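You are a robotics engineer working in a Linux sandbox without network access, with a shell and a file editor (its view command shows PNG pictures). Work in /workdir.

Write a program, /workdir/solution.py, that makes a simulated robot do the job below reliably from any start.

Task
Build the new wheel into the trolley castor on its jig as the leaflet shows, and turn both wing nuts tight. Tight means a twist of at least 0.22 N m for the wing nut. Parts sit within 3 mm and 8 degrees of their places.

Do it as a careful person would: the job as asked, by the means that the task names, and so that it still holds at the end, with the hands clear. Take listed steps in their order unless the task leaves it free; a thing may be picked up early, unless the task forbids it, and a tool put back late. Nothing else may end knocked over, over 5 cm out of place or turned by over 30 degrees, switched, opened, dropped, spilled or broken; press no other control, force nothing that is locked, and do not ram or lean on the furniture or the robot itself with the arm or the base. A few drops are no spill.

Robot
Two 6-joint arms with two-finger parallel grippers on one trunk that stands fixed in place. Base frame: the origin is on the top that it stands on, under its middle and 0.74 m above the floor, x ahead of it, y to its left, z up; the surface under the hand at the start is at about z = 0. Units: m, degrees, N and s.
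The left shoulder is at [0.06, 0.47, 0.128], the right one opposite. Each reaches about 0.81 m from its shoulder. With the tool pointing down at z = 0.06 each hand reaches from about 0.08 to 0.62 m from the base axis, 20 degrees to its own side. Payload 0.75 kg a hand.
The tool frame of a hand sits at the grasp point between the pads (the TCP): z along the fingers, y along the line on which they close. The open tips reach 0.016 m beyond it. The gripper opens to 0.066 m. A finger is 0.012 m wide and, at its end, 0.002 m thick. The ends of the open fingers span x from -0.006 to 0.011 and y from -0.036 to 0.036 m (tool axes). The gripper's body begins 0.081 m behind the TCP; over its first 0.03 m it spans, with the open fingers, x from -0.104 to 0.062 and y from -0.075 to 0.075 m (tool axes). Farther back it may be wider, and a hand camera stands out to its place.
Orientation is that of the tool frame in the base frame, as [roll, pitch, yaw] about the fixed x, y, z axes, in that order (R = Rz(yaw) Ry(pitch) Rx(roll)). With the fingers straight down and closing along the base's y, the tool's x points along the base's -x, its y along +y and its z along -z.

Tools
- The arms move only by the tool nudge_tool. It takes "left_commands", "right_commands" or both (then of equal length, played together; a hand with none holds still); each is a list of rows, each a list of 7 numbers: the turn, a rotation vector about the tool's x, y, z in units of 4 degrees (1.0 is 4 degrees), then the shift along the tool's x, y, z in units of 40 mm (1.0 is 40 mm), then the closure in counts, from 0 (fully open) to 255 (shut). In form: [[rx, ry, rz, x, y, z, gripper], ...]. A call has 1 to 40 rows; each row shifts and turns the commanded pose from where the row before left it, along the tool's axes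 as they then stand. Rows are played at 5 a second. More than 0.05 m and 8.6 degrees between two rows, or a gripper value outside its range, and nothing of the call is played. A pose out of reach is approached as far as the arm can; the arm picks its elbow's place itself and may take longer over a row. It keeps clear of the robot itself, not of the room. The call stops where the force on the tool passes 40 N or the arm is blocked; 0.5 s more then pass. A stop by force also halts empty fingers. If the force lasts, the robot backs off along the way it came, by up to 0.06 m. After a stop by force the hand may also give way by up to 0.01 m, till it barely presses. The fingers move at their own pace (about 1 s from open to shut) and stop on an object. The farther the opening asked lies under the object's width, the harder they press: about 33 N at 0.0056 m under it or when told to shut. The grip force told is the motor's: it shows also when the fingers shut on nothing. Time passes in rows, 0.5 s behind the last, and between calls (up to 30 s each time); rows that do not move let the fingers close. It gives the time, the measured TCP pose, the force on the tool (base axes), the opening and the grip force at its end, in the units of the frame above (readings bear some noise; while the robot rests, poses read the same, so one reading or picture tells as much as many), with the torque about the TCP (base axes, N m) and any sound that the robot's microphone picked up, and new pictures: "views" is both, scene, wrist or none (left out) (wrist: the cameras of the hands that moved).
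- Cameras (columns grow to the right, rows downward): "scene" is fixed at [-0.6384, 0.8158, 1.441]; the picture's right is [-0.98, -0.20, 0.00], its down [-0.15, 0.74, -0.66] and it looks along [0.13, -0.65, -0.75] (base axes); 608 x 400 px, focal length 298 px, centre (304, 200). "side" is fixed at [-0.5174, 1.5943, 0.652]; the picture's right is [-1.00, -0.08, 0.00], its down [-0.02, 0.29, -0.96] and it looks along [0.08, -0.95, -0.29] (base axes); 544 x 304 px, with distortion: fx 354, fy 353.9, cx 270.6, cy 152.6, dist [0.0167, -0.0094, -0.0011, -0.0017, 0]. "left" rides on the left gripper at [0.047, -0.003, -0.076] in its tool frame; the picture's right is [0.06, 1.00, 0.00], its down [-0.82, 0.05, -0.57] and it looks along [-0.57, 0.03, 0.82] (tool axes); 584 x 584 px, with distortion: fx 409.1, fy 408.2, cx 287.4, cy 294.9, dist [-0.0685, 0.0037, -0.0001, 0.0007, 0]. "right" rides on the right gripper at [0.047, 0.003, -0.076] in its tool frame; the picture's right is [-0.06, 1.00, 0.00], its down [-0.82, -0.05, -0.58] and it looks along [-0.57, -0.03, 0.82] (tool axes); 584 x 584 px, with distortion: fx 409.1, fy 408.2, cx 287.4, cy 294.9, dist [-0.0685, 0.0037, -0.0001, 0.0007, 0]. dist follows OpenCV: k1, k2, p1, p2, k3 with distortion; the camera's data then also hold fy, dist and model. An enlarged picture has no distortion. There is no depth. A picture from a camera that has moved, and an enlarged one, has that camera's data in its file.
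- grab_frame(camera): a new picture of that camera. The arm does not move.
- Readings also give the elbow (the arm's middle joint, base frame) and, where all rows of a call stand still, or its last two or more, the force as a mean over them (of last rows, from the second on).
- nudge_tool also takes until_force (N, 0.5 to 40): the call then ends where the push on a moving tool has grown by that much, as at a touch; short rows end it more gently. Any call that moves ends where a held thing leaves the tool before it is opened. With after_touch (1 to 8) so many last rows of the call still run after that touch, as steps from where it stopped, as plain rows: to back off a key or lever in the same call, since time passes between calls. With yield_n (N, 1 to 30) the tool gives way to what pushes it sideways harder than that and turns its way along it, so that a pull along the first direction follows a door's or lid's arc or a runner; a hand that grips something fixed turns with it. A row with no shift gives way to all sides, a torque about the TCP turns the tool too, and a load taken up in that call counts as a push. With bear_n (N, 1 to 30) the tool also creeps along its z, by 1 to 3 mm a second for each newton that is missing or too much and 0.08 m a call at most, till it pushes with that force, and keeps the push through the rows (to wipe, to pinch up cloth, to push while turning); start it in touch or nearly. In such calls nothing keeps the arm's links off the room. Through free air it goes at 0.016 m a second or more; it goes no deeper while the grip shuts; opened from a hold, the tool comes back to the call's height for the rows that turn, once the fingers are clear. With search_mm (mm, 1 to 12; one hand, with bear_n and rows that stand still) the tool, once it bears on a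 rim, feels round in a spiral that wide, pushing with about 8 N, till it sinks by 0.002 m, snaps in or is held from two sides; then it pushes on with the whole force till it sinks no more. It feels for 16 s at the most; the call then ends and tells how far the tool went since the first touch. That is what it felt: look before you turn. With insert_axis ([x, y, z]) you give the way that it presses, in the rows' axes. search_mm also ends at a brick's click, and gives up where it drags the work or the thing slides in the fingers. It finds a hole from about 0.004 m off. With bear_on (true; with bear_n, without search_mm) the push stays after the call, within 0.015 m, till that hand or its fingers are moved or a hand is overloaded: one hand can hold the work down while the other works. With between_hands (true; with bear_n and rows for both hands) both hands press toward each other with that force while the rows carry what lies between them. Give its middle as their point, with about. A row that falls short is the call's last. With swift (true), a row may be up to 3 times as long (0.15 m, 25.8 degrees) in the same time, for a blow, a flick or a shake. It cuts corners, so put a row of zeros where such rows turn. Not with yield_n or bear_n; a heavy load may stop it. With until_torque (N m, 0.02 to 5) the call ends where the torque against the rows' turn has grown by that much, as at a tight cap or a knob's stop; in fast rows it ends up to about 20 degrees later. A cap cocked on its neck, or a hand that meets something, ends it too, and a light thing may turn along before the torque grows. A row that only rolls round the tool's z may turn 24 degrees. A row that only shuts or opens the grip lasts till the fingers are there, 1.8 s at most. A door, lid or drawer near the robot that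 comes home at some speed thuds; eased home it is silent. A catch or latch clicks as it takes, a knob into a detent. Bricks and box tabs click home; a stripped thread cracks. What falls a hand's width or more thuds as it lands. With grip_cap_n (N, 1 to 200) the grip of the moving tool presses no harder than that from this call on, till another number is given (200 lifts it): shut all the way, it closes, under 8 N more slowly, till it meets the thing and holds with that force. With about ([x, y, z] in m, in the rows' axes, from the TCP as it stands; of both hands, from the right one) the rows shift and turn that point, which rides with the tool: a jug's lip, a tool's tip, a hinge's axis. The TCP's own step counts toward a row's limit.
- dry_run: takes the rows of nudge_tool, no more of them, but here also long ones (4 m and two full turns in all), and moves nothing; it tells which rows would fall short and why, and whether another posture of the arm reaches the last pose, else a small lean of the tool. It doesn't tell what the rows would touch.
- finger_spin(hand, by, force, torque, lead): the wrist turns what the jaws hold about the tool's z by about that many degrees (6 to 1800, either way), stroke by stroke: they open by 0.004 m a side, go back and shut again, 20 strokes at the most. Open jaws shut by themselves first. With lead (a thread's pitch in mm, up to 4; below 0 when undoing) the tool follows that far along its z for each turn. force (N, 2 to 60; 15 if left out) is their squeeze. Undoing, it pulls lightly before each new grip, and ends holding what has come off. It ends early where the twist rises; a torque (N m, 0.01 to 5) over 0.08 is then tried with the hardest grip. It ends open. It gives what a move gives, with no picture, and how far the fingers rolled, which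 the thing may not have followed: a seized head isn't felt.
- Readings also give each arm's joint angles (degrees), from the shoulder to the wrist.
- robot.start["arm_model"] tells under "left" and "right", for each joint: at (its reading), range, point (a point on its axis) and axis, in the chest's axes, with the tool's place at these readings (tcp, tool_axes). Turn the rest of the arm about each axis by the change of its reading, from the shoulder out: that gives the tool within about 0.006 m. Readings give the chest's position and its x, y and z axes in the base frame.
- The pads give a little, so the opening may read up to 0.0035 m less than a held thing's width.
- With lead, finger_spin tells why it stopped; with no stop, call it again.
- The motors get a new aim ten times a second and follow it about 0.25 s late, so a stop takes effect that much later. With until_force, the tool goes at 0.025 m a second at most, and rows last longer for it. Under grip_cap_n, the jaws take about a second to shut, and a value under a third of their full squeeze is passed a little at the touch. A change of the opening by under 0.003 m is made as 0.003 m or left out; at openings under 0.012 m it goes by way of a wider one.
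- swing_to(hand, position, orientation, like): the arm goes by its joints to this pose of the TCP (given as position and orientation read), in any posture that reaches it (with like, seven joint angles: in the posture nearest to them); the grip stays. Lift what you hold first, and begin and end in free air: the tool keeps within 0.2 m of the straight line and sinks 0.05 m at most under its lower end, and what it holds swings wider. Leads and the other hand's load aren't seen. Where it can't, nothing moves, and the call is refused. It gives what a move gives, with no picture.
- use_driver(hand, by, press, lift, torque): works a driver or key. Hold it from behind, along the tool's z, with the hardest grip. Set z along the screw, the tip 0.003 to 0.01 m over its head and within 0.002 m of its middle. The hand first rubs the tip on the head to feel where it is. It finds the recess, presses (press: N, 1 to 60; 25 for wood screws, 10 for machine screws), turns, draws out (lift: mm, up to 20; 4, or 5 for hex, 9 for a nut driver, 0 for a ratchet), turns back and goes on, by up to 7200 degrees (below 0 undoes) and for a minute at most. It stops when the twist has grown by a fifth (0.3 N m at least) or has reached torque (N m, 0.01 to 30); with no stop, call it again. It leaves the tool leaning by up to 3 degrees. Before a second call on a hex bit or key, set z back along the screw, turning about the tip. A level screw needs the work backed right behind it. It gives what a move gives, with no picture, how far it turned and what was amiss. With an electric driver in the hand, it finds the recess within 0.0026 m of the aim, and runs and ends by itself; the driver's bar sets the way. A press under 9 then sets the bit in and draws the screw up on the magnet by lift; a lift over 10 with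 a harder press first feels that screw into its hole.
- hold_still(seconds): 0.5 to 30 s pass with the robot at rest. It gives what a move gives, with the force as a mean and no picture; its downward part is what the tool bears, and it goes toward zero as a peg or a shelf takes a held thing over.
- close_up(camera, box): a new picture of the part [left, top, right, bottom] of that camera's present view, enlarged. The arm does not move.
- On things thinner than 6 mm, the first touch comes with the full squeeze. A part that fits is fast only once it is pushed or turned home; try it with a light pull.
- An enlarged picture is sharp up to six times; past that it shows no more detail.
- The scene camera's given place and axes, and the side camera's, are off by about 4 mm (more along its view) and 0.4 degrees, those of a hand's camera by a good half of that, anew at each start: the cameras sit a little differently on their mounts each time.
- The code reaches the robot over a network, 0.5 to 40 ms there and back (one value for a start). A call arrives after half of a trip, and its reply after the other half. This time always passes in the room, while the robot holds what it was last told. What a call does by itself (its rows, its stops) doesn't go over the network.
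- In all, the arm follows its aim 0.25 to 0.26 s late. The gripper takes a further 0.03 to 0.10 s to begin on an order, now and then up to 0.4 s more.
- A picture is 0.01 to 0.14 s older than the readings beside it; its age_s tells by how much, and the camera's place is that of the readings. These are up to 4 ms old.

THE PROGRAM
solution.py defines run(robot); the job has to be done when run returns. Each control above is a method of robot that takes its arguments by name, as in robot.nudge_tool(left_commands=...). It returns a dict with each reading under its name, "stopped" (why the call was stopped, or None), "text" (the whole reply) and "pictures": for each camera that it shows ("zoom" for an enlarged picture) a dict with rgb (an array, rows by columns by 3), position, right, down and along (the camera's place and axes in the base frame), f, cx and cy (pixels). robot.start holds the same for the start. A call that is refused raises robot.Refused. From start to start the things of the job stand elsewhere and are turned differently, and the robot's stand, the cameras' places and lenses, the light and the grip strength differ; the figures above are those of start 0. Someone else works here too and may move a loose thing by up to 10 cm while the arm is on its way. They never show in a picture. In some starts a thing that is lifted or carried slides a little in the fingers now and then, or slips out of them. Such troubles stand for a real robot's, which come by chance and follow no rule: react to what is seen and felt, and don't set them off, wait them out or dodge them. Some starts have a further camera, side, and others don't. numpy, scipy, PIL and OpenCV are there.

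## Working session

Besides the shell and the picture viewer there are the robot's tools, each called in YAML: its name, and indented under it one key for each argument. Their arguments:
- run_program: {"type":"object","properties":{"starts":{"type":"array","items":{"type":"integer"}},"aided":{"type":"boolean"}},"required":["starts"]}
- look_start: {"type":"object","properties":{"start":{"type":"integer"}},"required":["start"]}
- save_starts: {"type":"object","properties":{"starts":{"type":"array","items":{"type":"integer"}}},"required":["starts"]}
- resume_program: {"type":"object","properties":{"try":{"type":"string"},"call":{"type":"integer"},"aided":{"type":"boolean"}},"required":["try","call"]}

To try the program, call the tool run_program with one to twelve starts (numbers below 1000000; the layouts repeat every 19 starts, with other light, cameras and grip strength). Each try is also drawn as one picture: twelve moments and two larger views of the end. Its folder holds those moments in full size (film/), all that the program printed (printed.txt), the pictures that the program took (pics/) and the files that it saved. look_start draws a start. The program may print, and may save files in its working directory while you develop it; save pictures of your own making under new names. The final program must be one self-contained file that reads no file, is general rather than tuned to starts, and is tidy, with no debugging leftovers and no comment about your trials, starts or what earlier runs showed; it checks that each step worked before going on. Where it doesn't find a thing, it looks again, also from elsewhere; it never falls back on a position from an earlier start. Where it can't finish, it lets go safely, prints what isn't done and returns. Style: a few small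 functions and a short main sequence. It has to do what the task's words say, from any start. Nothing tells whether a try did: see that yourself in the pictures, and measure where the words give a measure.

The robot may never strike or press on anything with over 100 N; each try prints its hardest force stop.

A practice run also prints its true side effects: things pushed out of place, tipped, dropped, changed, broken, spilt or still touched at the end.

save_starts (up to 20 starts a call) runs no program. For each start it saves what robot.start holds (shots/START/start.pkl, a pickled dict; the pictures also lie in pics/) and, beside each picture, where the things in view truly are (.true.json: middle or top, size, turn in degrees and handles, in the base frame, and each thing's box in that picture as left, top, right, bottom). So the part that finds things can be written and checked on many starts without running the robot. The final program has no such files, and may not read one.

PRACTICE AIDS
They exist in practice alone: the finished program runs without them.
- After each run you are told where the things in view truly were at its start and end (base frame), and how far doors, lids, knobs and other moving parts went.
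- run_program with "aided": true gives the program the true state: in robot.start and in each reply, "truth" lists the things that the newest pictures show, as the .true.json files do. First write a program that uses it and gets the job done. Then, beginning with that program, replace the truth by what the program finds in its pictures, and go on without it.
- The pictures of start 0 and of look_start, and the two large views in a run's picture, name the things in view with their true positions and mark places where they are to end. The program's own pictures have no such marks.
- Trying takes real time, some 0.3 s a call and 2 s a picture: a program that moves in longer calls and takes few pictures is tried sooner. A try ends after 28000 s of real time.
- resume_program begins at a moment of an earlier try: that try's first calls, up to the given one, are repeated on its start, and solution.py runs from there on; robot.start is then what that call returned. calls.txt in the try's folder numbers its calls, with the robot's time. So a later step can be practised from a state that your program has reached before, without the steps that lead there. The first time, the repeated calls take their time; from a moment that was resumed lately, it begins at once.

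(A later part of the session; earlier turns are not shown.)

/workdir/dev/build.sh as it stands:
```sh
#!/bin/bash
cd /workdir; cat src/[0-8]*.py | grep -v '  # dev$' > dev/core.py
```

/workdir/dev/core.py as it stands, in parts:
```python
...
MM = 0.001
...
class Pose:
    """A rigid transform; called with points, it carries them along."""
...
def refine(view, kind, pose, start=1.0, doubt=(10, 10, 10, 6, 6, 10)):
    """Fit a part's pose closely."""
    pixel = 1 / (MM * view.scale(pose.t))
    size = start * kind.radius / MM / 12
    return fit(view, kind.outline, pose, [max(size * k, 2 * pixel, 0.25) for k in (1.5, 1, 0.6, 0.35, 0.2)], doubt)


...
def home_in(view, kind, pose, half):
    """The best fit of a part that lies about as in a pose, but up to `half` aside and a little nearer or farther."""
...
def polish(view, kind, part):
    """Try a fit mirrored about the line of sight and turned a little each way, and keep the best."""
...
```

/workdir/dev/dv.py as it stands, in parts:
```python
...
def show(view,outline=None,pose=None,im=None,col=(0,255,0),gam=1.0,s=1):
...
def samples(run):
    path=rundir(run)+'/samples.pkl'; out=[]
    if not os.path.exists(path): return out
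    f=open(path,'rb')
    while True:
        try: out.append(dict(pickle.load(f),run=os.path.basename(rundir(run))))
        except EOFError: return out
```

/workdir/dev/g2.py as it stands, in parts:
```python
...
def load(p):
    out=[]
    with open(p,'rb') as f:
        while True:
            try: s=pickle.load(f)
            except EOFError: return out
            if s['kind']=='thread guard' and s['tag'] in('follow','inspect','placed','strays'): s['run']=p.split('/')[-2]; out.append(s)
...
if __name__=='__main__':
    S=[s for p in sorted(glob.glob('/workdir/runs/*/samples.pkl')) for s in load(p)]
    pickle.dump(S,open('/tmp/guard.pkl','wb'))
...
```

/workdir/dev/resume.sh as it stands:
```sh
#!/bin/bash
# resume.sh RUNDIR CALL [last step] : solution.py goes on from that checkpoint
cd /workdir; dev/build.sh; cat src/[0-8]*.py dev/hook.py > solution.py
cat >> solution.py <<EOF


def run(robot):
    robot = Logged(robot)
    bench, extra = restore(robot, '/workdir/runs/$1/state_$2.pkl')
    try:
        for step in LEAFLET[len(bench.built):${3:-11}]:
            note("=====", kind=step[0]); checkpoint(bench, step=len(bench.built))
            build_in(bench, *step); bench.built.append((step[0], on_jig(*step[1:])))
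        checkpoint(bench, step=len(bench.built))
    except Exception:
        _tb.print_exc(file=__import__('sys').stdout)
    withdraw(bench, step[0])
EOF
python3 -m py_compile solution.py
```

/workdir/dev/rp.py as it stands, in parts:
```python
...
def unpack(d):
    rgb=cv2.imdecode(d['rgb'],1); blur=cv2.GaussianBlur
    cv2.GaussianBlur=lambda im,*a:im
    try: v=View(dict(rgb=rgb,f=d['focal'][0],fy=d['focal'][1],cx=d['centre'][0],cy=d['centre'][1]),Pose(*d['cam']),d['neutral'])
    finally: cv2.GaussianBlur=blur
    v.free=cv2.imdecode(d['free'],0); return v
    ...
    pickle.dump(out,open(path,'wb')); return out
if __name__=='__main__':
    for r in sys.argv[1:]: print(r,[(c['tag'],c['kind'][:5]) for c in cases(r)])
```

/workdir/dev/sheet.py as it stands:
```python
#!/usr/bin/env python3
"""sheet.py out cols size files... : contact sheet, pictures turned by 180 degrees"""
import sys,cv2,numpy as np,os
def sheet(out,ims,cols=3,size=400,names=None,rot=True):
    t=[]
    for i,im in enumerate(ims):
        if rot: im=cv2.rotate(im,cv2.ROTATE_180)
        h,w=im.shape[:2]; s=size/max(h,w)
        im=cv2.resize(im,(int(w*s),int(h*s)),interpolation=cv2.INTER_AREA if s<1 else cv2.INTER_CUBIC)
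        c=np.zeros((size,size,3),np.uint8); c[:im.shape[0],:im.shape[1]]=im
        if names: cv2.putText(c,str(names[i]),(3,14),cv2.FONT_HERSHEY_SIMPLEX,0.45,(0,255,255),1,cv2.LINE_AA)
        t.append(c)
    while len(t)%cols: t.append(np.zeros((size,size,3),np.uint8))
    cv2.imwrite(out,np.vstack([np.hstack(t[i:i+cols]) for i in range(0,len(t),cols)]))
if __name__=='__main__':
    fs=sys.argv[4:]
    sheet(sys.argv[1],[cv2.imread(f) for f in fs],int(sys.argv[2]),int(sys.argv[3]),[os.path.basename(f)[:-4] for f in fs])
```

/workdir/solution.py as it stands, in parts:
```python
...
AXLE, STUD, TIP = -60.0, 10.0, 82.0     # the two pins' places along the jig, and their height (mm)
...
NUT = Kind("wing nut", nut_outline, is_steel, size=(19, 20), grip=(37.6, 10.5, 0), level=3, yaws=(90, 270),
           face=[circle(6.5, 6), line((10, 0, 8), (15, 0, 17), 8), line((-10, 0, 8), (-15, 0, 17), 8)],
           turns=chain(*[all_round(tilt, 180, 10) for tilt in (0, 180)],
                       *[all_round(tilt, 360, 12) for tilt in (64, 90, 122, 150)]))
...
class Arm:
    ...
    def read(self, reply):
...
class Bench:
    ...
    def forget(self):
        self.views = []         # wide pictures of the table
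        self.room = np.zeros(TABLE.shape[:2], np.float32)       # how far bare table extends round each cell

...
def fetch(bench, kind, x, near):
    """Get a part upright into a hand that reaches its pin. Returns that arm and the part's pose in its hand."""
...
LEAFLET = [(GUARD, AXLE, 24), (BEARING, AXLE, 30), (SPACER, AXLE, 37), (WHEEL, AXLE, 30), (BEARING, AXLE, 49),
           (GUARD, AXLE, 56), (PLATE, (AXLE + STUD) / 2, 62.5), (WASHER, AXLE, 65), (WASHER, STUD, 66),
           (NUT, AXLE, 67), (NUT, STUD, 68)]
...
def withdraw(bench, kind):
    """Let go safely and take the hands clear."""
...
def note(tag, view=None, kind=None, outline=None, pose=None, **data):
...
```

```bash
cd /workdir && cp final_048.py solution.py; R=runs/052_start1141; grep -v settle $R/notes.txt | cut -c1-220; ls $R/*.jpg; python3 dev/sheet.py pics/a.png 4 400 $(ls $R/n*.jpg | head -12)
```

```text
[36 110s 214] ===== thread guard 
[36 110s 214] checkpoint   step=0
[36 110s 214] TROUBLE   why=resumed after the slip at=[303.87, -16.35, 106.15]
[40 121s 240] jig   shift=[0.09, 0.28, 0.03, 0.08, 0.14, 0.05] at=[257.1, -38.2, 0.0] tilt=0.2 sup=0.85/240
[44 125s 249] tip  n001 shift=[-0.25, 0.06, 0.0] at=[310.1, -10.9, 82.0] tilt=0.0 sup=1.00/37
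[44 125s 249] placed thread guard n002 high=59.55 at=[309.1, -10.6, 83.6] tilt=4.1 sup=0.13/16
[49 135s 270] survey  n003 spot=[278.06, 60.46, 10.0]
[52 145s 290] strays  n004 best=[(0.78, [299.0, -20.0, 50.0]), (0.78, [299.0, -20.0, 50.0]), (0.78, [299.0, -20.0, 50.0]), (0.78, [299.0, -20.0, 50.0]), (0.78, [299.0, -20.0, 50.0])]
[54 147s 295] strays  n005 best=[(0.51, [303.0, -17.0, 37.0]), (0.51, [303.0, -17.0, 37.0]), (0.51, [303.0, -17.0, 37.0]), (0.51, [303.0, -17.0, 37.0])]
[57 150s 303] identify thread guard  at=[301.6, -18.4, 49.6] tilt=71.9 sup=0.81/88
[57 150s 303] inspect thread guard n006 at=[301.6, -18.4, 49.6] tilt=71.9 sup=0.81/88
[57 150s 303] hindrance   mm=0
[57 150s 303] grip   arm=right ready=False lean=45.88
[60 155s 313] survey  n007 spot=[120.0, -180.0, 0.0]
[60 155s 313] spot   at=[104.0, -200.0, 0.0] room=82.3
[63 164s 330] free thread guard n008 at=[301.4, -18.9, 49.4] tilt=71.9 sup=0.74/80
[63 164s 330] again   shift=[-0.15, -0.45, -0.15, -0.03, -0.0, 0.1] support=0.74
[70 170s 342] gripped   opening=55.0 force=33.1
[85 198s 420] opened   force=[-1.0, 3.7, 4.7] z=19.34
[92 206s 437] identify thread guard  at=[107.9, -199.2, 0.8] tilt=0.3 sup=0.86/121
[92 206s 437] inspect thread guard n009 at=[107.9, -199.2, 0.8] tilt=0.3 sup=0.86/121
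[93 206s 438] hindrance   mm=0
[93 206s 438] grip   arm=right ready=True lean=0.0
[97 216s 457] free thread guard n010 at=[107.7, -199.0, 0.2] tilt=0.0 sup=0.92/129
[97 216s 457] again   shift=[-0.25, 0.18, -0.6, -0.0, 0.0, -0.0] support=0.92
[106 225s 475] gripped   opening=55.0 force=33.2
[111 234s 502] free thread guard n011 at=[337.2, 12.8, 87.0] tilt=0.7 sup=0.67/85
[111 234s 502] held   shift=[-0.12, 0.01, -0.37, 0.0, -0.01, -0.21] support=0.67
[111 234s 502] tip  n012 shift=[0.26, -0.07, 0.0] at=[310.4, -11.0, 82.0] tilt=0.0 sup=1.00/37
[124 246s 534] opened   force=[0.1, 1.6, 1.5] z=81.88
[127 248s 539] tip  n013 shift=[-0.08, 0.04, 0.0] at=[310.3, -10.9, 82.0] tilt=0.0 sup=1.00/37
[127 248s 539] placed thread guard n014 high=-0.2 at=[310.5, -10.8, 23.8] tilt=1.0 sup=0.83/91
[127 248s 539] checkpoint   step=1
runs/052_start1141/n001_tip.jpg
runs/052_start1141/n002_placed.jpg
runs/052_start1141/n003_survey.jpg
runs/052_start1141/n004_strays.jpg
runs/052_start1141/n005_strays.jpg
runs/052_start1141/n006_inspect.jpg
runs/052_start1141/n007_survey.jpg
runs/052_start1141/n008_free.jpg
runs/052_start1141/n009_inspect.jpg
runs/052_start1141/n010_free.jpg
runs/052_start1141/n011_free.jpg
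runs/052_start1141/n012_tip.jpg
runs/052_start1141/n013_tip.jpg
runs/052_start1141/n014_placed.jpg
```

View /workdir/pics/a.png

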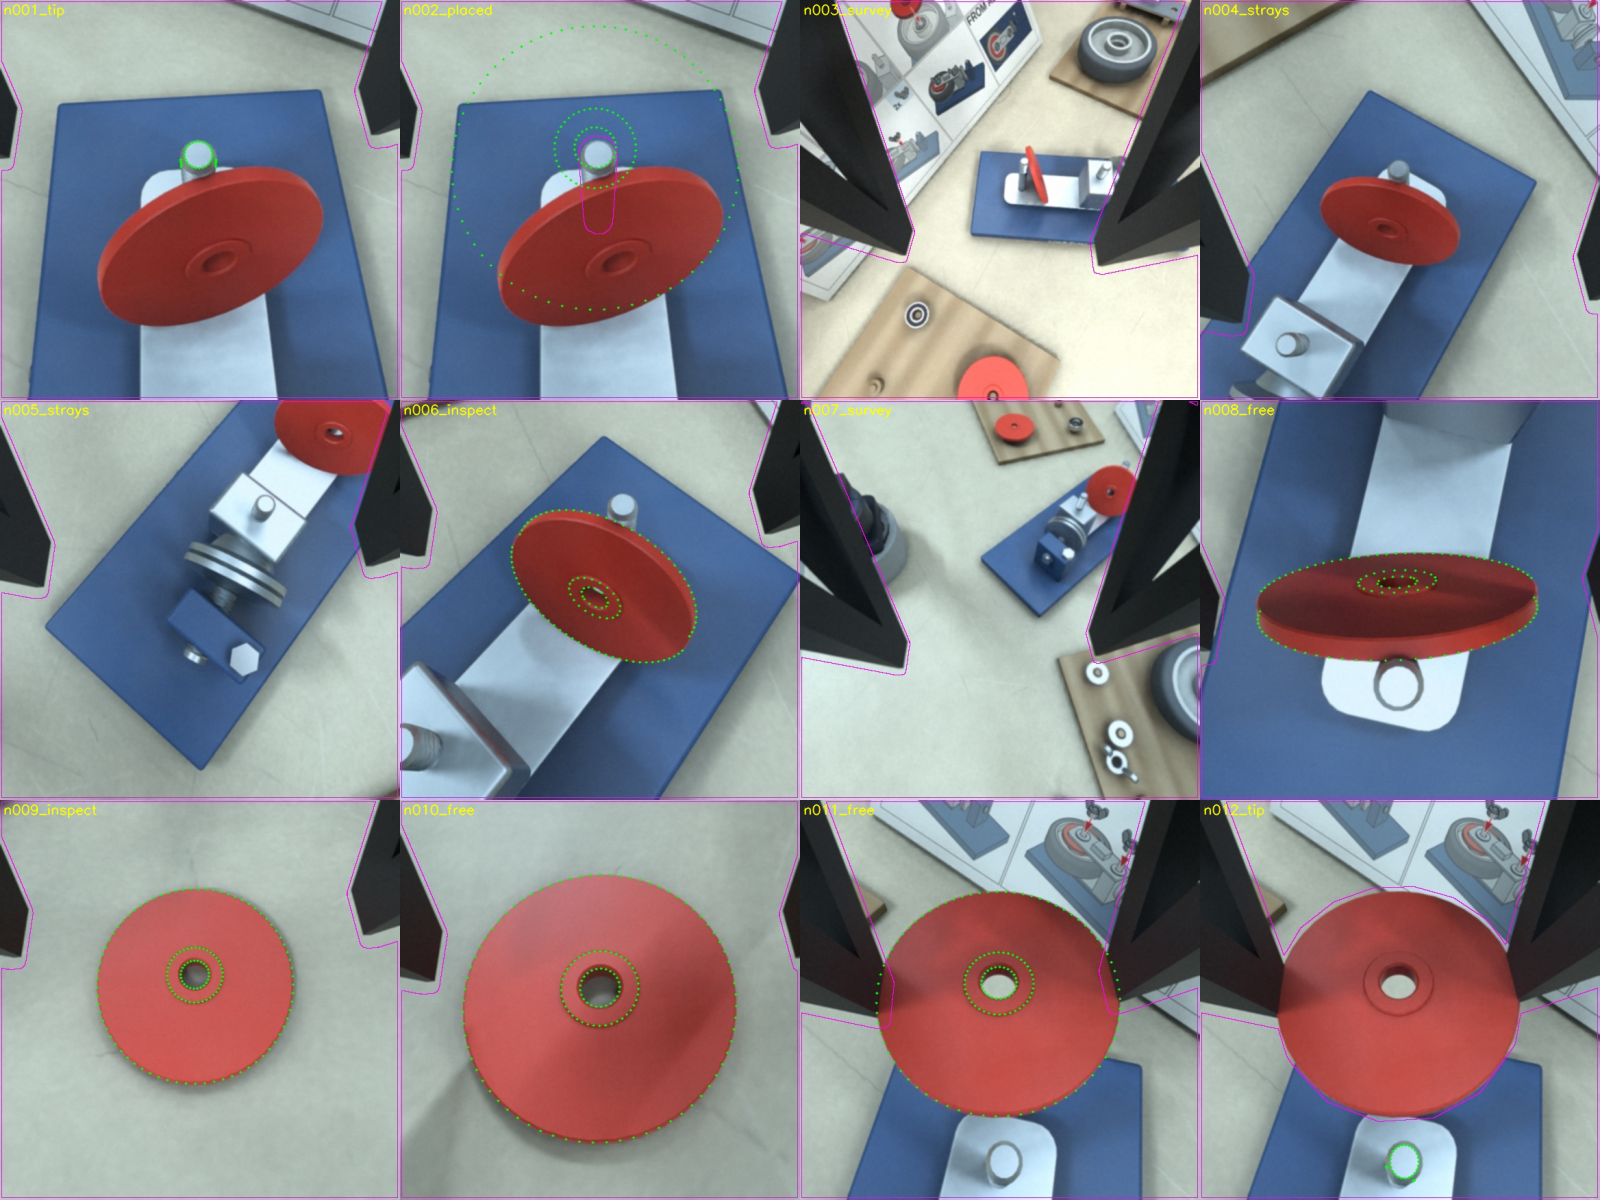

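```bash
cd /workdir; cat runs/048_start1151/printed.txt; sed -n 725,770p runs/048_start1151/calls.txt | tr '\n' ';'; python3 - <<'E'
import pickle
s=pickle.load(open('runs/051_start1151/state_36.pkl','rb')); print(len(s['built']),s['busy'],[a['closure'] for a in s['arms']])
E
ls runs/048_start1151/pics/*.png | sed 's/.*\///' | sort -n | tail -60 | tr '\n' ' '; cat src/75_nut.py
```

```text
Trying again: the right arm was stopped in row 10 (right hand): the held thing left the tool; the commanded pose is now the measured one
Trying again: the wing nut left the hand
Trying again: the wing nut did not come up in the fingers
Trying again: the wing nut did not come up in the fingers
Trying again: the wing nut did not come up in the fingers
Trying again: the wing nut did not come up in the fingers
The castor is built and both wing nuts are tight.
725 932.2 s nudge_tool;726 933.1 s nudge_tool;727 934.0 s nudge_tool;728 935.0 s nudge_tool;729 935.9 s nudge_tool;730 936.8 s nudge_tool;731 937.8 s nudge_tool;732 938.7 s nudge_tool;733 939.6 s nudge_tool;734 940.5 s nudge_tool;735 941.5 s nudge_tool;736 942.4 s nudge_tool;737 943.5 s nudge_tool;738 943.5 s close_up;739 945.1 s nudge_tool;740 949.4 s nudge_tool;741 949.4 s grab_frame;742 955.7 s nudge_tool;743 959.5 s nudge_tool;744 959.5 s grab_frame;745 960.4 s dry_run;746 962.7 s nudge_tool;747 963.8 s nudge_tool;748 963.8 s close_up;749 964.6 s dry_run;750 965.5 s nudge_tool;751 966.3 s nudge_tool;752 968.2 s nudge_tool;753 968.2 s grab_frame;754 969.2 s nudge_tool;755 969.2 s grab_frame;756 972.9 s nudge_tool;757 974.7 s nudge_tool;758 974.7 s close_up;759 975.5 s nudge_tool;760 976.2 s nudge_tool;761 976.9 s nudge_tool;762 977.7 s nudge_tool;763 978.4 s nudge_tool;764 979.1 s nudge_tool;765 980.2 s nudge_tool;766 981.4 s nudge_tool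;767 982.3 s nudge_tool;768 983.4 s nudge_tool;769 985.2 s nudge_tool;770 989.5 s nudge_tool;10 left [0.0, 0.0]
515_zoom.png 533_left.png 538_zoom.png 543_right.png 547_zoom.png 554_zoom.png 567_zoom.png 580_left.png 585_zoom.png 589_left.png 591_zoom.png 594_zoom.png 597_zoom.png 600_left.png 603_zoom.png 631_zoom.png 636_zoom.png 664_zoom.png 668_zoom.png 683_zoom.png 700_zoom.png 728_zoom.png 755_zoom.png 791_zoom.png 794_left.png 798_right.png 802_zoom.png 807_right.png 809_right.png 812_zoom.png 826_left.png 831_zoom.png 836_right.png 838_right.png 841_zoom.png 855_left.png 860_zoom.png 864_right.png 866_right.png 869_zoom.png 885_left.png 890_zoom.png 894_right.png 896_right.png 899_zoom.png 915_left.png 920_zoom.png 924_right.png 926_right.png 929_zoom.png 954_zoom.png 959_right.png 962_zoom.png 989_zoom.png 996_zoom.png 1011_zoom.png 1027_zoom.png 1068_zoom.png 1100_zoom.png 1164_zoom.png # ---------------------------------------------------------------- turning the wing nuts

WRENCH = 22 * MM        # with this opening the fingers stand between the wings and push them round
CLEAR = 47 * MM         # with this one they pass outside the wings
WINGS = 80.5            # the height of the finger ends at the last turns
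PITCH = 1.25 * MM
TIGHT = 0.7             # N m as read: well over what is asked, for friction shows in the reading


def roll(arm, angle, pace, **options):
    """Turn the wrist to an angle, by `pace` degrees a row. Tells whether nothing stopped it."""
    degrees = angle - arm.wrist
    count = int(abs(degrees) / pace) + 1
    for first in range(0, count, 40):
        arm.send([[0, 0, degrees / count / 4, 0, 0, 0, arm.closure]] * min(count - first, 40), **options)
        if arm.reply["stopped"]:
            return False
    return True


def centre(arm, hub, tolerance):
    """Stand the open hand upright round the nut."""
    ends = FINGER_END * UP
    for _ in range(4):
        miss = hub - arm.tool(ends)
        note("centre", miss=miss)  # dev
        if norm(miss[:2]) < tolerance and abs(miss[2]) < 1.3 * tolerance:
            return
        R = align(arm.tool.axis, -UP) @ arm.tool.R
        pose = Pose(R, hub - R @ ends)
        if miss[2] > -MM or norm(miss) > 8 * MM:
            arm.glide(arm.raised(pose, ends, 6 * MM), 8 * MM)
        arm.settle(pose, ends, across=MM, stride=2 * MM)


def wind_back(arm, hub, angle):
    """Take the open fingers round the wings to a wrist angle. Where they catch on something, centre them anew."""
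    arm.grip(CLEAR)
    for tolerance in (3, 1.2, 1.2, 1.2):
        centre(arm, hub, tolerance * MM)
        if roll(arm, angle, 20, until_torque=0.12):
            return centre(arm, hub, 2.3 * MM)
        roll(arm, min(arm.wrist + 25, 165), 13)
    raise Trouble("the fingers do not pass round the wing nut")


def tighten(arm):
    """Go on turning in small steps while the twist rises. Tells whether the nut came tight."""
    twists = [0]
    while arm.wrist < 165 and (len(twists) < 8 or max(twists[-3:]) > 0.12):
        degrees = 2 if twists[-1] < TIGHT - 0.2 else 1
        arm.send([[0, 0, degrees / 4, 0, 0, 0, arm.closure], [0] * 6 + [arm.closure]])
        twists.append(arm.torque[2])
        note("tighten", wrist=arm.wrist, torque=arm.torque, force=arm.force)  # dev
        if twists[-1] > TIGHT:
            return True
    return False


def screw_down(bench, arm, x, seat):
    """Turn a wing nut on a pin, stroke by stroke, till it is tight. Tells whether there is one."""
    tight = False
    for _ in range(10):
        nut = on_pin(bench, arm, NUT, x, seat) or on_pin(bench, arm, NUT, x, seat)
        if nut is None:
            return False
        high = nut.t[2] - seat * MM
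        if tight and high < 3.5 * MM:
            return True
        hub = np.r_[nut.t[:2], WINGS * MM + np.clip(high - 3 * PITCH, 0, 3.5 * MM)]
        centre(arm, hub, 1.5 * MM)
        gap = arm.wrist + heading(arm.tool.R.T @ nut.R[:, 0])
        for stroke in range(4):
            pace = 2 if arm.wrist > 160 or tight else 20 if high - stroke * PITCH / 2 > 2.5 * MM else 6
            wind_back(arm, hub, wrap(gap + 78, 180) - 78)
            arm.grip(WRENCH)
            tight = not roll(arm, 90, pace, until_torque=0.1) and tighten(arm)
            gap = arm.wrist - 42
            note("stroke", wrist=arm.wrist, torque=arm.torque, force=arm.force, miss=hub - arm.tool(FINGER_END * UP))  # dev
            roll(arm, arm.wrist - 25, 13)
            if tight:
                break
    raise Stuck("a wing nut does not come tight")
```

```bash
cd /workdir && P=runs/048_start1151/pics; python3 dev/sheet.py pics/a.png 4 420 $P/798_right.png $P/802_zoom.png $P/812_zoom.png $P/831_zoom.png $P/841_zoom.png $P/860_zoom.png $P/869_zoom.png $P/890_zoom.png $P/899_zoom.png $P/920_zoom.png $P/929_zoom.png $P/954_zoom.png; cat $P/802_zoom.json $P/798_right.json
```

```text
{"position": [0.0703, -0.143, 0.15], "right": [-0.8573, 0.5141, 0.0279], "down": [0.429, 0.6835, 0.5905], "along": [0.2845, 0.5182, -0.8065], "f": 874.6, "cx": 322.6, "cy": 583.7, "age_s": 0.042}{"position": [0.1231, -0.2929, 0.2955], "right": [-0.9038, 0.4281, 0.0024], "down": [0.3905, 0.8219, 0.4148], "along": [0.1756, 0.3759, -0.9099], "f": 409.1, "cx": 287.4, "cy": 294.9, "fy": 408.2, "dist": [-0.0685, 0.0037, -0.0001, 0.0007, 0], "model": "radial", "age_s": 0.021}
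```

View /workdir/pics/a.png

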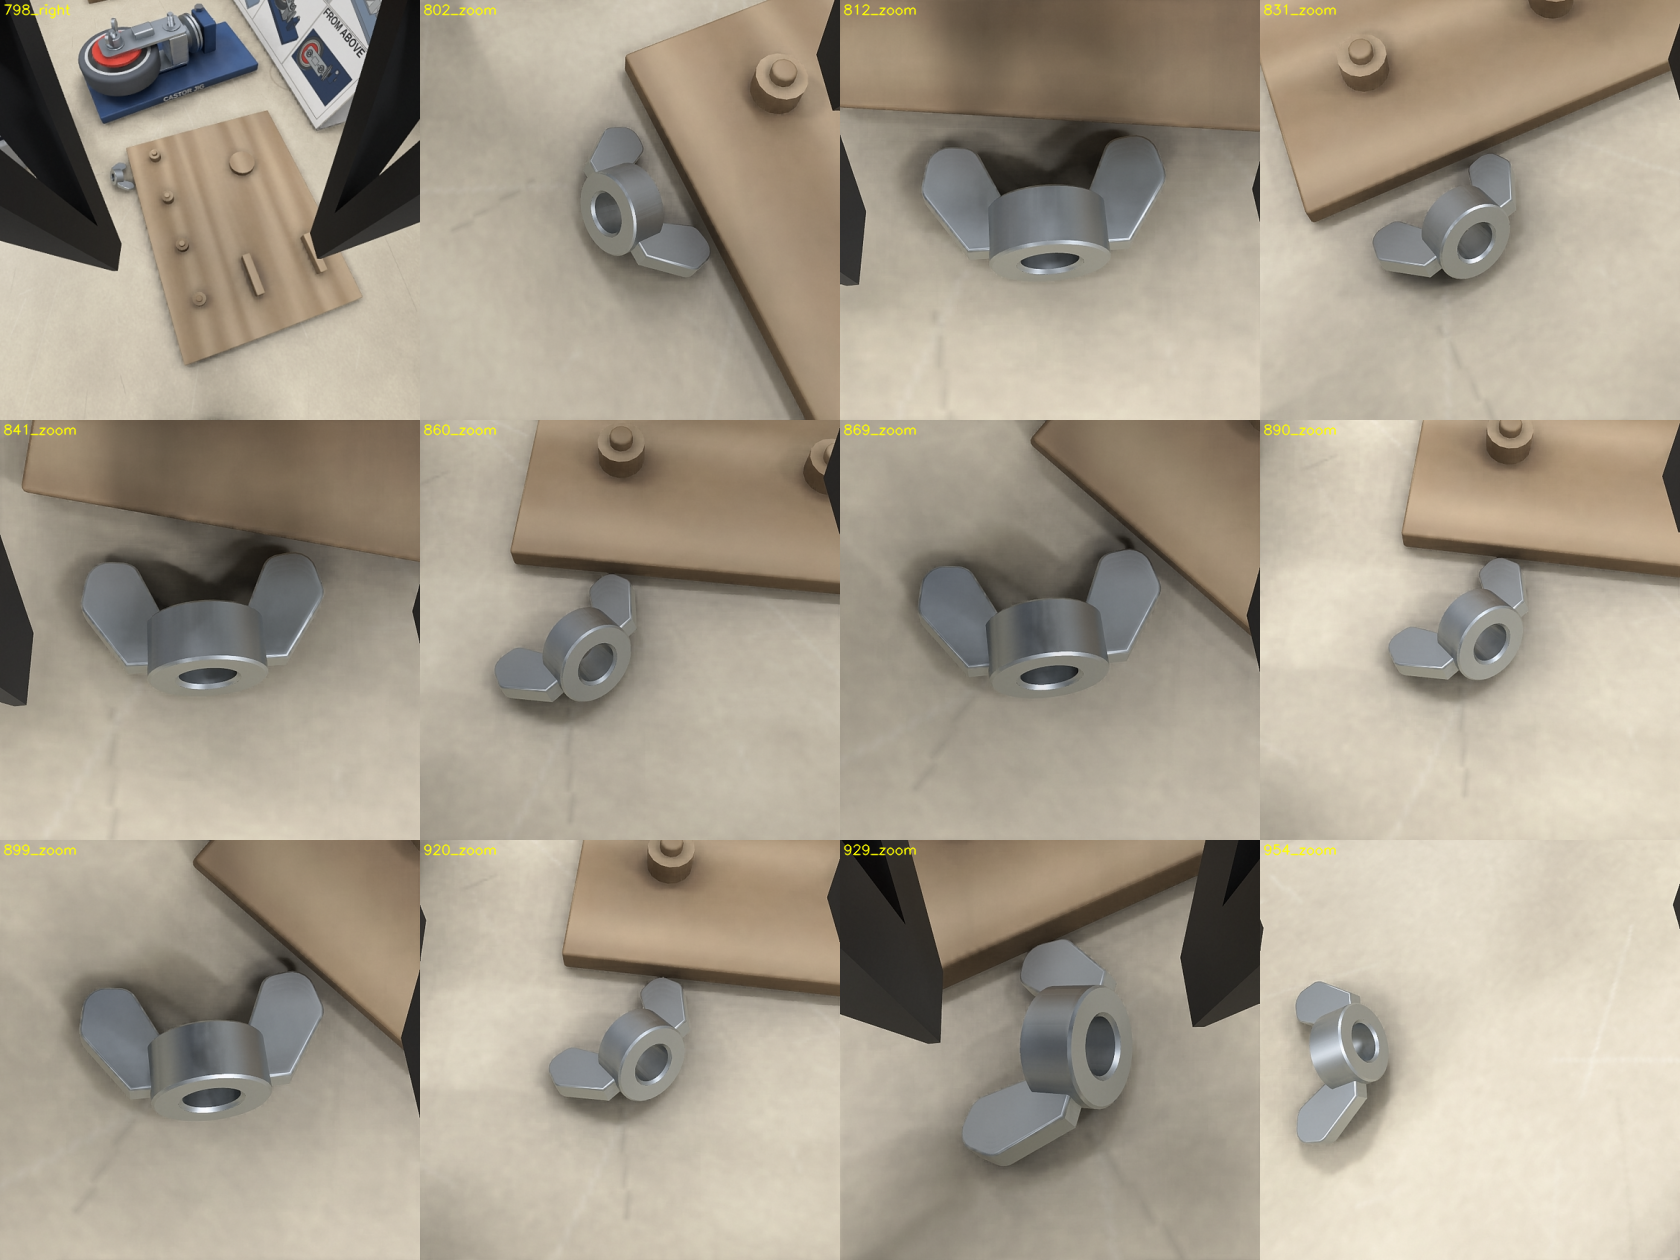

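```bash
cd /workdir && cat > dev/r1151.sh <<'X'
#!/bin/bash
cd /workdir; dev/resume.sh 051_start1151 36 11 && python3 - <<'E'
s=open('solution.py').read()
a=s.index("    try:\n        for step in LEAFLET[len(bench.built):11]:")
s=s[:a]+"""    near = np.array([0.13, -0.11, 0.0])
    try:
        for bench.attempt in range(2, 6):
            try:
                bench.forget()
                arm, held = fetch(bench, NUT, STUD, near); print('fetched'); break
            except Trouble as trouble:
                print(trouble); note("TROUBLE", why=str(trouble))
    except Exception:
        _tb.print_exc(file=__import__('sys').stdout)
    withdraw(bench, NUT)
"""
open('solution.py','w').write(s)
E
X
chmod +x dev/r1151.sh; dev/r1151.sh; tail -16 solution.py
```

```text
def run(robot):
    robot = Logged(robot)
    bench, extra = restore(robot, '/workdir/runs/051_start1151/state_36.pkl')
    near = np.array([0.13, -0.11, 0.0])
    try:
        for bench.attempt in range(2, 6):
            try:
                bench.forget()
                arm, held = fetch(bench, NUT, STUD, near); print('fetched'); break
            except Trouble as trouble:
                print(trouble); note("TROUBLE", why=str(trouble))
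    except Exception:
        _tb.print_exc(file=__import__('sys').stdout)
    withdraw(bench, NUT)
```

resume_program:
  try: "048_start1151"
  call: 741

```text
start 1151: the program ran to its end; ended at 1082 s after 82 calls; force stops 0; side effects: none; picture: runs/053_start1151/film.png
truly, at the start (base frame, m): castor fork middle [0.212, 0.023, 0.041], turned 1.0 degrees; thread guard middle [0.201, 0.361, 0.019], turned 85.0 degrees; thread guard middle [0.193, 0.271, 0.019], turned 85.0 degrees; ball bearing middle [0.293, 0.372, 0.02], turned 85.0 degrees; ball bearing middle [0.28, 0.243, 0.02], turned 85.0 degrees; new trolley wheel middle [0.218, -0.168, 0.026], turned 126.0 degrees; fork side plate middle [0.216, -0.274, 0.026], turned -5.0 degrees; castor leaflet middle [0.453, 0.058, 0.133], turned -94.0 degrees; wheel board middle [0.197, -0.207, 0.01], turned -95.0 degrees; hub parts board middle [0.242, 0.312, 0.01], turned -95.0 degrees
truly, at the end (base frame, m): castor fork middle [0.212, 0.023, 0.041], turned 1.0 degrees; thread guard middle [0.152, 0.022, 0.027], turned 118.0 degrees; thread guard middle [0.152, 0.021, 0.059], turned 101.0 degrees; new trolley wheel middle [0.152, 0.021, 0.043], turned 98.0 degrees; fork side plate middle [0.185, 0.023, 0.068], turned 1.0 degrees; flat washer middle [0.222, 0.023, 0.067], turned 43.0 degrees; flat washer middle [0.152, 0.021, 0.066], turned -40.0 degrees; wing nut middle [0.152, 0.022, 0.077], turned -119.0 degrees; wing nut middle [0.047, -0.191, 0.01], turned 151.0 degrees; hub parts board middle [0.24, 0.314, 0.01], turned -96.0 degrees; wheel board middle [0.197, -0.207, 0.01], turned -95.0 degrees; castor leaflet middle [0.453, 0.058, 0.133], turned -94.0 degrees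; small bathroom cleaner bottle middle [0.253, 0.506, -0.229], turned 175.0 degrees
fetched
```

```bash
cd /workdir && cp final_048.py solution.py; R=runs/053_start1151; cut -c1-200 $R/notes.txt; diff <(cat src_048/*.py) <(cat src/*.py)
```

```text
[39 958s 2972] survey  n001 spot=[130.0, -110.0, 0.0]
[43 968s 2993] identify wing nut  at=[286.9, 50.0, 21.9] tilt=152.8 sup=0.31/47
[43 968s 2993] inspect wing nut n002
[49 984s 3023] identify wing nut  at=[94.1, -114.4, 12.9] tilt=120.5 sup=0.84/130
[49 984s 3023] inspect wing nut n003 at=[94.1, -114.4, 12.9] tilt=120.5 sup=0.84/130
[50 984s 3024] hindrance   mm=0
[50 984s 3024] grip   arm=right ready=False lean=82.52
[53 992s 3037] survey  n004 spot=[120.0, -180.0, 0.0]
[55 994s 3041] survey  n005 spot=[52.09, -249.93, 10.0]
[55 994s 3041] spot   at=[44.0, -196.0, 0.0] room=63.94
[58 1000s 3054] free wing nut n006 at=[95.3, -114.0, 9.1] tilt=117.6 sup=0.66/107
[58 1000s 3054] again   shift=[1.2, 0.4, -3.78, -0.03, -2.88, 0.3] support=0.66
[59 1001s 3055] settle   miss=[0.31, -0.15, -16.34, -1.99, 0.06, 0.17] force=[3.6, 5.4, -2.7]
[60 1002s 3057] settle   miss=[0.88, 0.73, -14.3, -1.83, 0.37, 0.34] force=[0.9, 0.2, 2.5]
[61 1002s 3058] settle   miss=[0.08, 1.07, -10.96, -1.34, 0.7, 1.19] force=[0.6, 0.5, 2.8]
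[62 1003s 3059] settle   miss=[0.22, 1.4, -6.85, -0.93, 0.59, 1.3] force=[0.0, -1.8, 1.7]
[63 1004s 3061] settle   miss=[0.55, 0.31, -5.13, -1.36, 0.17, 1.29] force=[-1.1, -3.8, 8.8]
[64 1004s 3063] settle   miss=[0.37, 0.09, -5.05, -1.19, 0.08, 1.58] force=[-0.9, -7.0, 15.9]
[65 1005s 3064] settle   miss=[0.28, 0.07, -5.05, -1.19, 0.08, 1.68] force=[0.7, -7.1, 24.7]
[68 1008s 3072] gripped   opening=36.5 force=33.0
[73 1024s 3110] settle   miss=[0.56, -1.89, -16.21, -2.94, -0.06, -0.03] force=[1.4, -0.1, 1.9]
[74 1024s 3112] settle   miss=[0.61, -1.51, -14.07, -2.66, -0.16, -0.01] force=[0.2, -1.1, 2.7]
[75 1025s 3113] settle   miss=[0.45, -2.3, -12.0, -2.81, -0.17, 0.03] force=[-0.4, -0.4, 2.1]
[76 1026s 3115] settle   miss=[0.52, -3.01, -10.7, -2.82, -0.08, 0.03] force=[1.0, -0.8, 2.3]
[77 1026s 3117] settle   miss=[0.66, -3.17, -8.15, -2.9, -0.1, 0.0] force=[0.5, 1.0, 2.3]
[78 1027s 3118] settle   miss=[1.17, -2.4, -6.26, -2.69, -0.41, -0.2] force=[-0.4, -0.2, 1.5]
[79 1028s 3120] settle   miss=[1.67, -2.72, -3.45, -2.63, -0.62, -0.17] force=[0.0, -1.2, 2.5]
[80 1029s 3122] settle   miss=[1.73, -3.04, -2.1, -2.63, -0.73, -0.16] force=[0.2, -1.3, 4.2]
[81 1029s 3124] settle   miss=[2.63, -3.19, -1.85, -2.36, -1.02, 0.15] force=[-0.7, -4.0, 10.0]
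[82 1030s 3126] settle   miss=[4.8, -3.48, -1.42, -2.36, -1.33, -0.14] force=[-2.5, -4.0, 13.4]
[84 1032s 3131] opened   force=[-2.1, -1.5, 1.6] z=23.31
[90 1042s 3152] identify wing nut  at=[49.4, -194.0, -0.1] tilt=1.2 sup=0.86/109
[90 1042s 3152] inspect wing nut n007 at=[49.4, -194.0, -0.1] tilt=1.2 sup=0.86/109
[92 1042s 3154] hindrance   mm=0
[92 1042s 3154] grip   arm=right ready=True lean=0.0
[96 1053s 3175] free wing nut n008 at=[50.1, -194.5, -0.0] tilt=0.0 sup=0.68/102
[96 1053s 3175] again   shift=[0.67, -0.55, 0.05, 0.0, 0.01, -0.07] support=0.68
[97 1054s 3176] settle   miss=[-0.01, 0.17, -18.26, -2.57, 0.1, 0.21] force=[-0.3, 5.7, -0.5]
[98 1055s 3178] settle   miss=[-0.06, 0.27, -15.06, -2.66, 0.08, -0.1] force=[0.1, 0.0, 1.5]
[99 1056s 3179] settle   miss=[0.17, 0.33, -11.7, -2.36, 0.06, -0.02] force=[0.5, 0.9, 3.5]
[100 1056s 3180] settle   miss=[-0.03, 0.51, -7.46, -1.96, 0.13, -0.03] force=[-0.2, -0.3, 2.7]
[101 1057s 3181] settle   miss=[0.0, 0.75, -3.44, -1.36, 0.09, -0.05] force=[0.1, -1.3, 2.3]
[102 1058s 3183] settle   miss=[-0.06, -0.59, -0.33, -1.56, 0.09, -0.06] force=[-0.5, 0.0, 2.8]
[103 1059s 3186] gripped   opening=36.5 force=33.2
[104 1061s 3192] spot   at=[44.0, -196.0, 0.0] room=63.94
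[108 1069s 3211] settle   miss=[0.14, -3.82, -14.5, -2.54, -0.15, 0.23] force=[0.2, 0.5, 3.1]
[109 1069s 3213] settle   miss=[0.14, -3.14, -11.58, -2.05, -0.11, 0.24] force=[0.3, -0.4, 1.4]
[110 1070s 3215] settle   miss=[0.06, -3.69, -11.06, -2.18, -0.15, 0.24] force=[1.3, 0.1, 1.8]
[111 1071s 3217] settle   miss=[0.05, -2.81, -8.85, -1.69, -0.1, 0.25] force=[0.3, 0.1, 2.4]
[112 1072s 3219] settle   miss=[-0.14, -3.39, -8.32, -1.91, -0.09, 0.14] force=[1.2, -2.1, 12.9]
[113 1072s 3221] settle   miss=[-0.14, -3.49, -8.42, -1.91, -0.09, 0.14] force=[0.1, -6.0, 16.6]
[115 1074s 3225] opened   force=[0.0, -0.3, 2.6] z=23.84
381c381,387
<     return np.vstack([circle(28.9, 4.8), circle(8.2, 6.0), circle(4.2, 5.7)])
---
>     """The rings on the face that is seen. From a low angle it is the rim's silhouette that shows best."""
>     face, rise = np.copysign(1, eye[2] - 3), abs(eye[2] - 3) / norm(eye)
>     hub = np.vstack([circle(8.2, 3 + 3.0 * face), circle(4.2, 3 + 2.7 * face)])
>     if rise > 0.84:
>         return np.vstack([circle(28.9, 3 + 1.8 * face), hub])
>     rim = [circle(28.9, 3 - 1.8 * face * side, facing=side * eye, span=180) for side in (-1, 1)]
>     return np.vstack(rim + [hub[::2] if rise > 0.2 else flanks(28.9, 1.4, 4.6, eye)])
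523a530,548
> def leaning_guards(view, point):
>     """The poses near a point in which a guard would show as one of the picture's red ellipses."""
>     red = cv2.morphologyEx(is_red(view) * view.free, cv2.MORPH_OPEN, disc(1))
>     for patch in cv2.findContours(red, cv2.RETR_EXTERNAL, cv2.CHAIN_APPROX_NONE)[0]:
>         rays = unit(view.rays(patch[:, 0]))
>         sight = unit(rays.mean(0))
>         axes = align(-UP, sight) @ DOWN
>         centre, sides, angle = cv2.minAreaRect(np.float32(rays @ axes[:, :2] / (rays @ axes[:, 2:])))
>         distance = 2 * GUARD.radius / max(*sides, 1e-3)
>         middle = view.camera.t + distance * axes @ [*centre, 1]
>         if norm(middle - point) < 2 * GUARD.radius:
>             narrow = axes @ about(UP, angle + 90 * np.argmin(sides)) @ X
>             share = np.clip((min(sides) * distance - 3 * MM) / (2 * GUARD.radius), 0, 1)
>             for side in (-1, 1):
>                 axis = share * sight + side * np.sqrt(1 - share ** 2) * narrow
>                 R = align(UP, axis * np.copysign(1, axis[2]))
>                 yield Pose(R, middle - R @ GUARD.middle)
> 
> 
533c558,559
<     fits = [refine(view, kind, pose) for pose in ranked + [upright] * (upright not in ranked)]
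---
>     leaning = list(leaning_guards(view, point)) if kind is GUARD else []
>     fits = [refine(view, kind, pose) for pose in ranked + [upright] * (upright not in ranked) + leaning]
```

```bash
cd /workdir/dev && cat > g7.py <<'E'
from rp import *
import glob,time
from multiprocessing import Pool
def load(p):
    out=[]
    with open(p,'rb') as f:
        while True:
            try: s=pickle.load(f)
            except EOFError: return out
            if s['kind']=='wing nut' and s['tag']=='follow' and Pose(*s['pose']).tilt>45: s['run']=p.split('/')[-2]; out.append(s)
def d(p,q): return (round(p.support,2),round(p.tilt),((p(NUT.middle)-q(NUT.middle))*1e3).round(1).tolist(),round(p(NUT.middle)[2]*1e3,1))
def one(s):
    v=unpack(s['view']); q=Pose(*s['pose']); a=home_in(v,NUT,q,5*MM); t0=time.time(); b=polish(v,NUT,a); dt=time.time()-t0
    c=refine(v,NUT,q,0.5)
    return f"{s['run']} {s['note']} home {d(a,q)} polish {d(b,q)} direct {d(c,q)} {dt:.1f}s", [cv2.resize(show(v,NUT.outline,p),(450,450),interpolation=cv2.INTER_AREA) for p in (a,b,c)]
if __name__=='__main__':
    S=[s for p in sorted(glob.glob('/workdir/runs/*/samples.pkl')) for s in load(p)]
    print(len(S)); S=S[-40:]
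    with Pool(4) as p: R=p.map(one,S)
    for r in R: print(r[0].replace('np.float64',''))
    cv2.imwrite('/workdir/pics/g7.png',np.hstack(R[-1][1]))
E
time python3 g7.py
```

```text
107
036_start123 76 home (0.81, 137, [-1.2, -0.7, -0.2], (14.1)) polish (0.84, 138, [-1.4, -0.9, 0.0], (14.4)) direct (0.79, 137, [-1.2, -0.7, -0.2], (14.1)) 1.4s
036_start123 79 home (0.79, 138, [-1.3, -1.0, 0.0], (13.9)) polish (0.83, 139, [-1.2, -0.9, -0.0], (13.8)) direct (0.77, 138, [-0.9, -0.5, -0.4], (13.5)) 1.4s
036_start123 82 home (0.81, 138, [-1.1, -1.1, 0.6], (14.2)) polish (0.84, 138, [-1.2, -1.1, 0.6], (14.2)) direct (0.81, 138, [-1.1, -1.1, 0.6], (14.1)) 1.7s
036_start123 85 home (0.81, 138, [-1.3, -1.0, 0.6], (14.3)) polish (0.81, 138, [-1.3, -1.0, 0.6], (14.3)) direct (0.82, 138, [-1.3, -1.0, 0.6], (14.3)) 1.4s
036_start123 88 home (0.81, 138, [-1.2, -0.7, 0.8], (14.1)) polish (0.85, 139, [-1.3, -0.8, 0.9], (14.2)) direct (0.81, 138, [-1.2, -0.7, 0.8], (14.1)) 1.2s
036_start123 91 home (0.79, 138, [-1.3, -1.1, 0.5], (14.2)) polish (0.81, 141, [-0.4, 0.1, -0.4], (13.4)) direct (0.77, 138, [-1.3, -1.1, 0.4], (14.2)) 1.7s
036_start123 94 home (0.87, 138, [-1.4, -0.9, 0.5], (14.2)) polish (0.88, 138, [-1.4, -1.0, 0.6], (14.2)) direct (0.86, 138, [-1.4, -0.9, 0.5], (14.2)) 1.4s
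036_start123 97 home (0.73, 138, [-1.1, -0.6, -0.1], (14.1)) polish (0.83, 143, [-0.4, 0.4, -0.7], (13.5)) direct (0.73, 138, [-1.1, -0.6, -0.1], (14.1)) 1.4s
036_start123 100 home (0.84, 138, [-1.1, -0.9, 0.0], (14.1)) polish (0.84, 138, [-1.1, -0.9, 0.0], (14.1)) direct (0.84, 138, [-1.0, -0.9, 0.0], (14.1)) 0.8s
036_start123 103 home (0.81, 138, [-1.4, -0.9, -0.4], (13.9)) polish (0.85, 138, [-1.5, -1.0, -0.3], (14.0)) direct (0.73, 138, [-0.9, -0.4, -0.8], (13.5)) 1.2s
036_start124 86 home (0.82, 120, [1.3, -0.4, -2.0], (7.6)) polish (0.83, 120, [1.3, -0.4, -1.7], (7.9)) direct (0.67, 122, [1.2, -0.3, -1.7], (7.9)) 1.4s
036_start124 88 home (0.62, 117, [2.6, -0.1, -2.4], (6.0)) polish (0.7, 121, [2.5, 0.2, -0.7], (7.7)) direct (0.21, 115, [-0.1, -0.1, -3.6], (4.7)) 1.8s
037_start123 5 home (0.8, 138, [-1.5, -0.7, -0.2], (14.1)) polish (0.83, 138, [-1.3, -0.5, -0.4], (14.0)) direct (0.78, 138, [-1.4, -0.6, -0.3], (14.0)) 0.8s
037_start123 7 home (0.55, 120, [-1.0, 0.5, -4.9], (3.2)) polish (0.75, 121, [-1.1, 0.6, -1.3], (6.8)) direct (0.44, 117, [-0.3, 0.2, -3.6], (4.5)) 1.8s
038_start115 121 home (0.78, 121, [0.6, 0.1, -2.0], (15.6)) polish (0.79, 121, [0.7, 0.1, -2.0], (15.7)) direct (0.29, 121, [1.1, -0.2, 0.4], (18.1)) 2.2s
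038_start116 132 home (0.93, 180, [0.0, -0.8, -0.3], (9.0)) polish (0.93, 180, [0.0, -0.8, -0.3], (9.0)) direct (0.93, 180, [0.0, -0.8, -0.3], (9.0)) 0.6s
038_start116 137 home (0.93, 180, [-0.5, -0.6, -0.6], (8.9)) polish (0.93, 180, [-0.5, -0.6, -0.6], (8.9)) direct (0.93, 180, [-0.5, -0.6, -0.6], (8.9)) 0.6s
038_start116 140 home (0.76, 121, [-0.8, -0.5, -1.7], (6.5)) polish (0.82, 121, [-0.8, -0.6, -1.6], (6.6)) direct (0.77, 121, [-0.7, -0.5, -1.9], (6.3)) 1.0s
038_start116 142 home (0.62, 117, [1.4, 0.4, -3.1], (5.6)) polish (0.63, 117, [1.4, 0.4, -3.1], (5.6)) direct (0.35, 113, [1.1, 0.1, -3.4], (5.3)) 1.9s
038_start120 132 home (0.8, 121, [0.1, 0.5, -0.9], (6.6)) polish (0.8, 121, [0.1, 0.5, -0.9], (6.6)) direct (0.78, 121, [-0.1, 0.6, -0.7], (6.8)) 2.2s
038_start122 141 home (0.78, 121, [0.5, -0.7, -2.3], (7.5)) polish (0.83, 121, [0.9, -0.7, -1.8], (7.9)) direct (0.52, 123, [-0.5, -0.8, -2.8], (7.0)) 1.6s
038_start122 144 home (0.9, 122, [-1.0, -0.5, -2.6], (6.2)) polish (0.9, 122, [-1.0, -0.5, -2.6], (6.2)) direct (0.9, 122, [-1.0, -0.5, -2.6], (6.2)) 1.7s
038_start122 147 home (0.9, 120, [-0.4, -0.0, 0.4], (9.0)) polish (0.9, 120, [-0.4, -0.0, 0.4], (9.0)) direct (0.89, 120, [-0.4, -0.0, 0.4], (9.0)) 2.1s
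038_start122 150 home (0.73, 122, [-1.7, -0.3, 0.5], (9.6)) polish (0.83, 120, [-1.3, 0.1, -0.1], (9.0)) direct (0.72, 122, [-1.7, -0.2, 0.5], (9.5)) 1.1s
038_start122 153 home (0.85, 121, [0.1, 0.3, -0.4], (8.2)) polish (0.86, 120, [0.1, 0.3, -0.4], (8.3)) direct (0.85, 121, [0.1, 0.3, -0.4], (8.2)) 0.7s
038_start125 110 home (0.74, 90, [1.0, 0.1, -2.2], (8.3)) polish (0.76, 90, [0.8, 0.1, -1.9], (8.7)) direct (0.73, 90, [0.9, 0.1, -2.2], (8.4)) 0.8s
038_start125 162 home (0.8, 121, [0.8, 0.8, -1.2], (6.9)) polish (0.8, 121, [0.8, 0.8, -1.2], (6.9)) direct (0.46, 120, [-3.6, -1.8, -3.2], (4.8)) 1.2s
039_start122 4 home (0.85, 121, [0.2, -0.2, -1.4], (8.0)) polish (0.87, 120, [0.2, -0.2, -1.1], (8.3)) direct (0.85, 121, [0.2, -0.2, -1.4], (8.0)) 1.7s
039_start122 9 home (0.61, 119, [-0.9, -0.2, -2.1], (5.4)) polish (0.78, 121, [-0.9, -0.3, -0.5], (6.9)) direct (0.76, 121, [-0.9, -0.3, -0.5], (6.9)) 1.4s
040_start128 85 home (0.84, 121, [0.1, 0.3, 0.0], (7.9)) polish (0.85, 121, [0.1, 0.3, -0.1], (7.7)) direct (0.84, 121, [0.1, 0.3, 0.0], (7.9)) 1.1s
040_start128 87 home (0.66, 90, [2.5, -0.2, 5.5], (7.0)) polish (0.78, 90, [2.6, -0.0, 6.1], (7.5)) direct (0.32, 99, [0.1, -1.3, -1.8], (-0.4)) 1.5s
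040_start131 83 home (0.86, 121, [0.8, 0.8, 0.3], (7.0)) polish (0.89, 121, [0.8, 0.8, 0.4], (7.1)) direct (0.87, 121, [0.8, 0.8, 0.3], (7.0)) 0.9s
040_start131 85 home (0.63, 119, [1.4, -2.7, -2.4], (3.1)) polish (0.71, 118, [1.2, -2.6, -2.4], (3.2)) direct (0.28, 118, [-0.1, -0.1, -1.0], (4.6)) 1.2s
040_start142 75 home (0.66, 134, [-0.5, -0.1, -0.6], (12.6)) polish (0.78, 137, [-1.1, -0.8, 0.4], (13.6)) direct (0.68, 134, [-0.5, -0.1, -0.6], (12.6)) 1.4s
040_start142 77 home (0.73, 121, [0.8, -0.3, -0.1], (6.8)) polish (0.73, 121, [0.8, -0.3, -0.1], (6.8)) direct (0.73, 121, [0.8, -0.3, -0.1], (6.8)) 1.8s
045_start950 8 home (0.74, 120, [1.1, 0.2, 0.1], (9.0)) polish (0.85, 119, [1.0, 0.3, -0.7], (8.2)) direct (0.74, 120, [1.1, 0.2, 0.1], (9.0)) 1.1s
045_start950 10 home (0.73, 121, [-0.3, -1.1, 0.1], (7.6)) polish (0.73, 121, [-0.3, -1.1, 0.1], (7.6)) direct (0.8, 121, [-0.3, -1.1, 0.2], (7.8)) 1.4s
045_start950 13 home (0.68, 118, [-0.2, -1.2, -2.1], (5.1)) polish (0.74, 123, [0.1, -1.3, -1.3], (5.9)) direct (0.78, 121, [-0.2, -1.3, 0.2], (7.4)) 1.7s
047_start950 6 home (0.75, 70, [-0.5, -0.4, -1.0], (76.9)) polish (0.78, 70, [-0.6, -0.4, -1.0], (76.9)) direct (0.75, 70, [-0.5, -0.4, -1.0], (76.9)) 0.8s
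053_start1151 6 home (0.66, 118, [1.4, 0.4, -3.4], (4.5)) polish (0.68, 118, [1.7, 0.4, -2.0], (5.8)) direct (0.36, 114, [1.1, 0.4, -2.7], (5.1)) 1.1s
real	0m23.647s
user	0m32.206s
sys	0m2.101s
```

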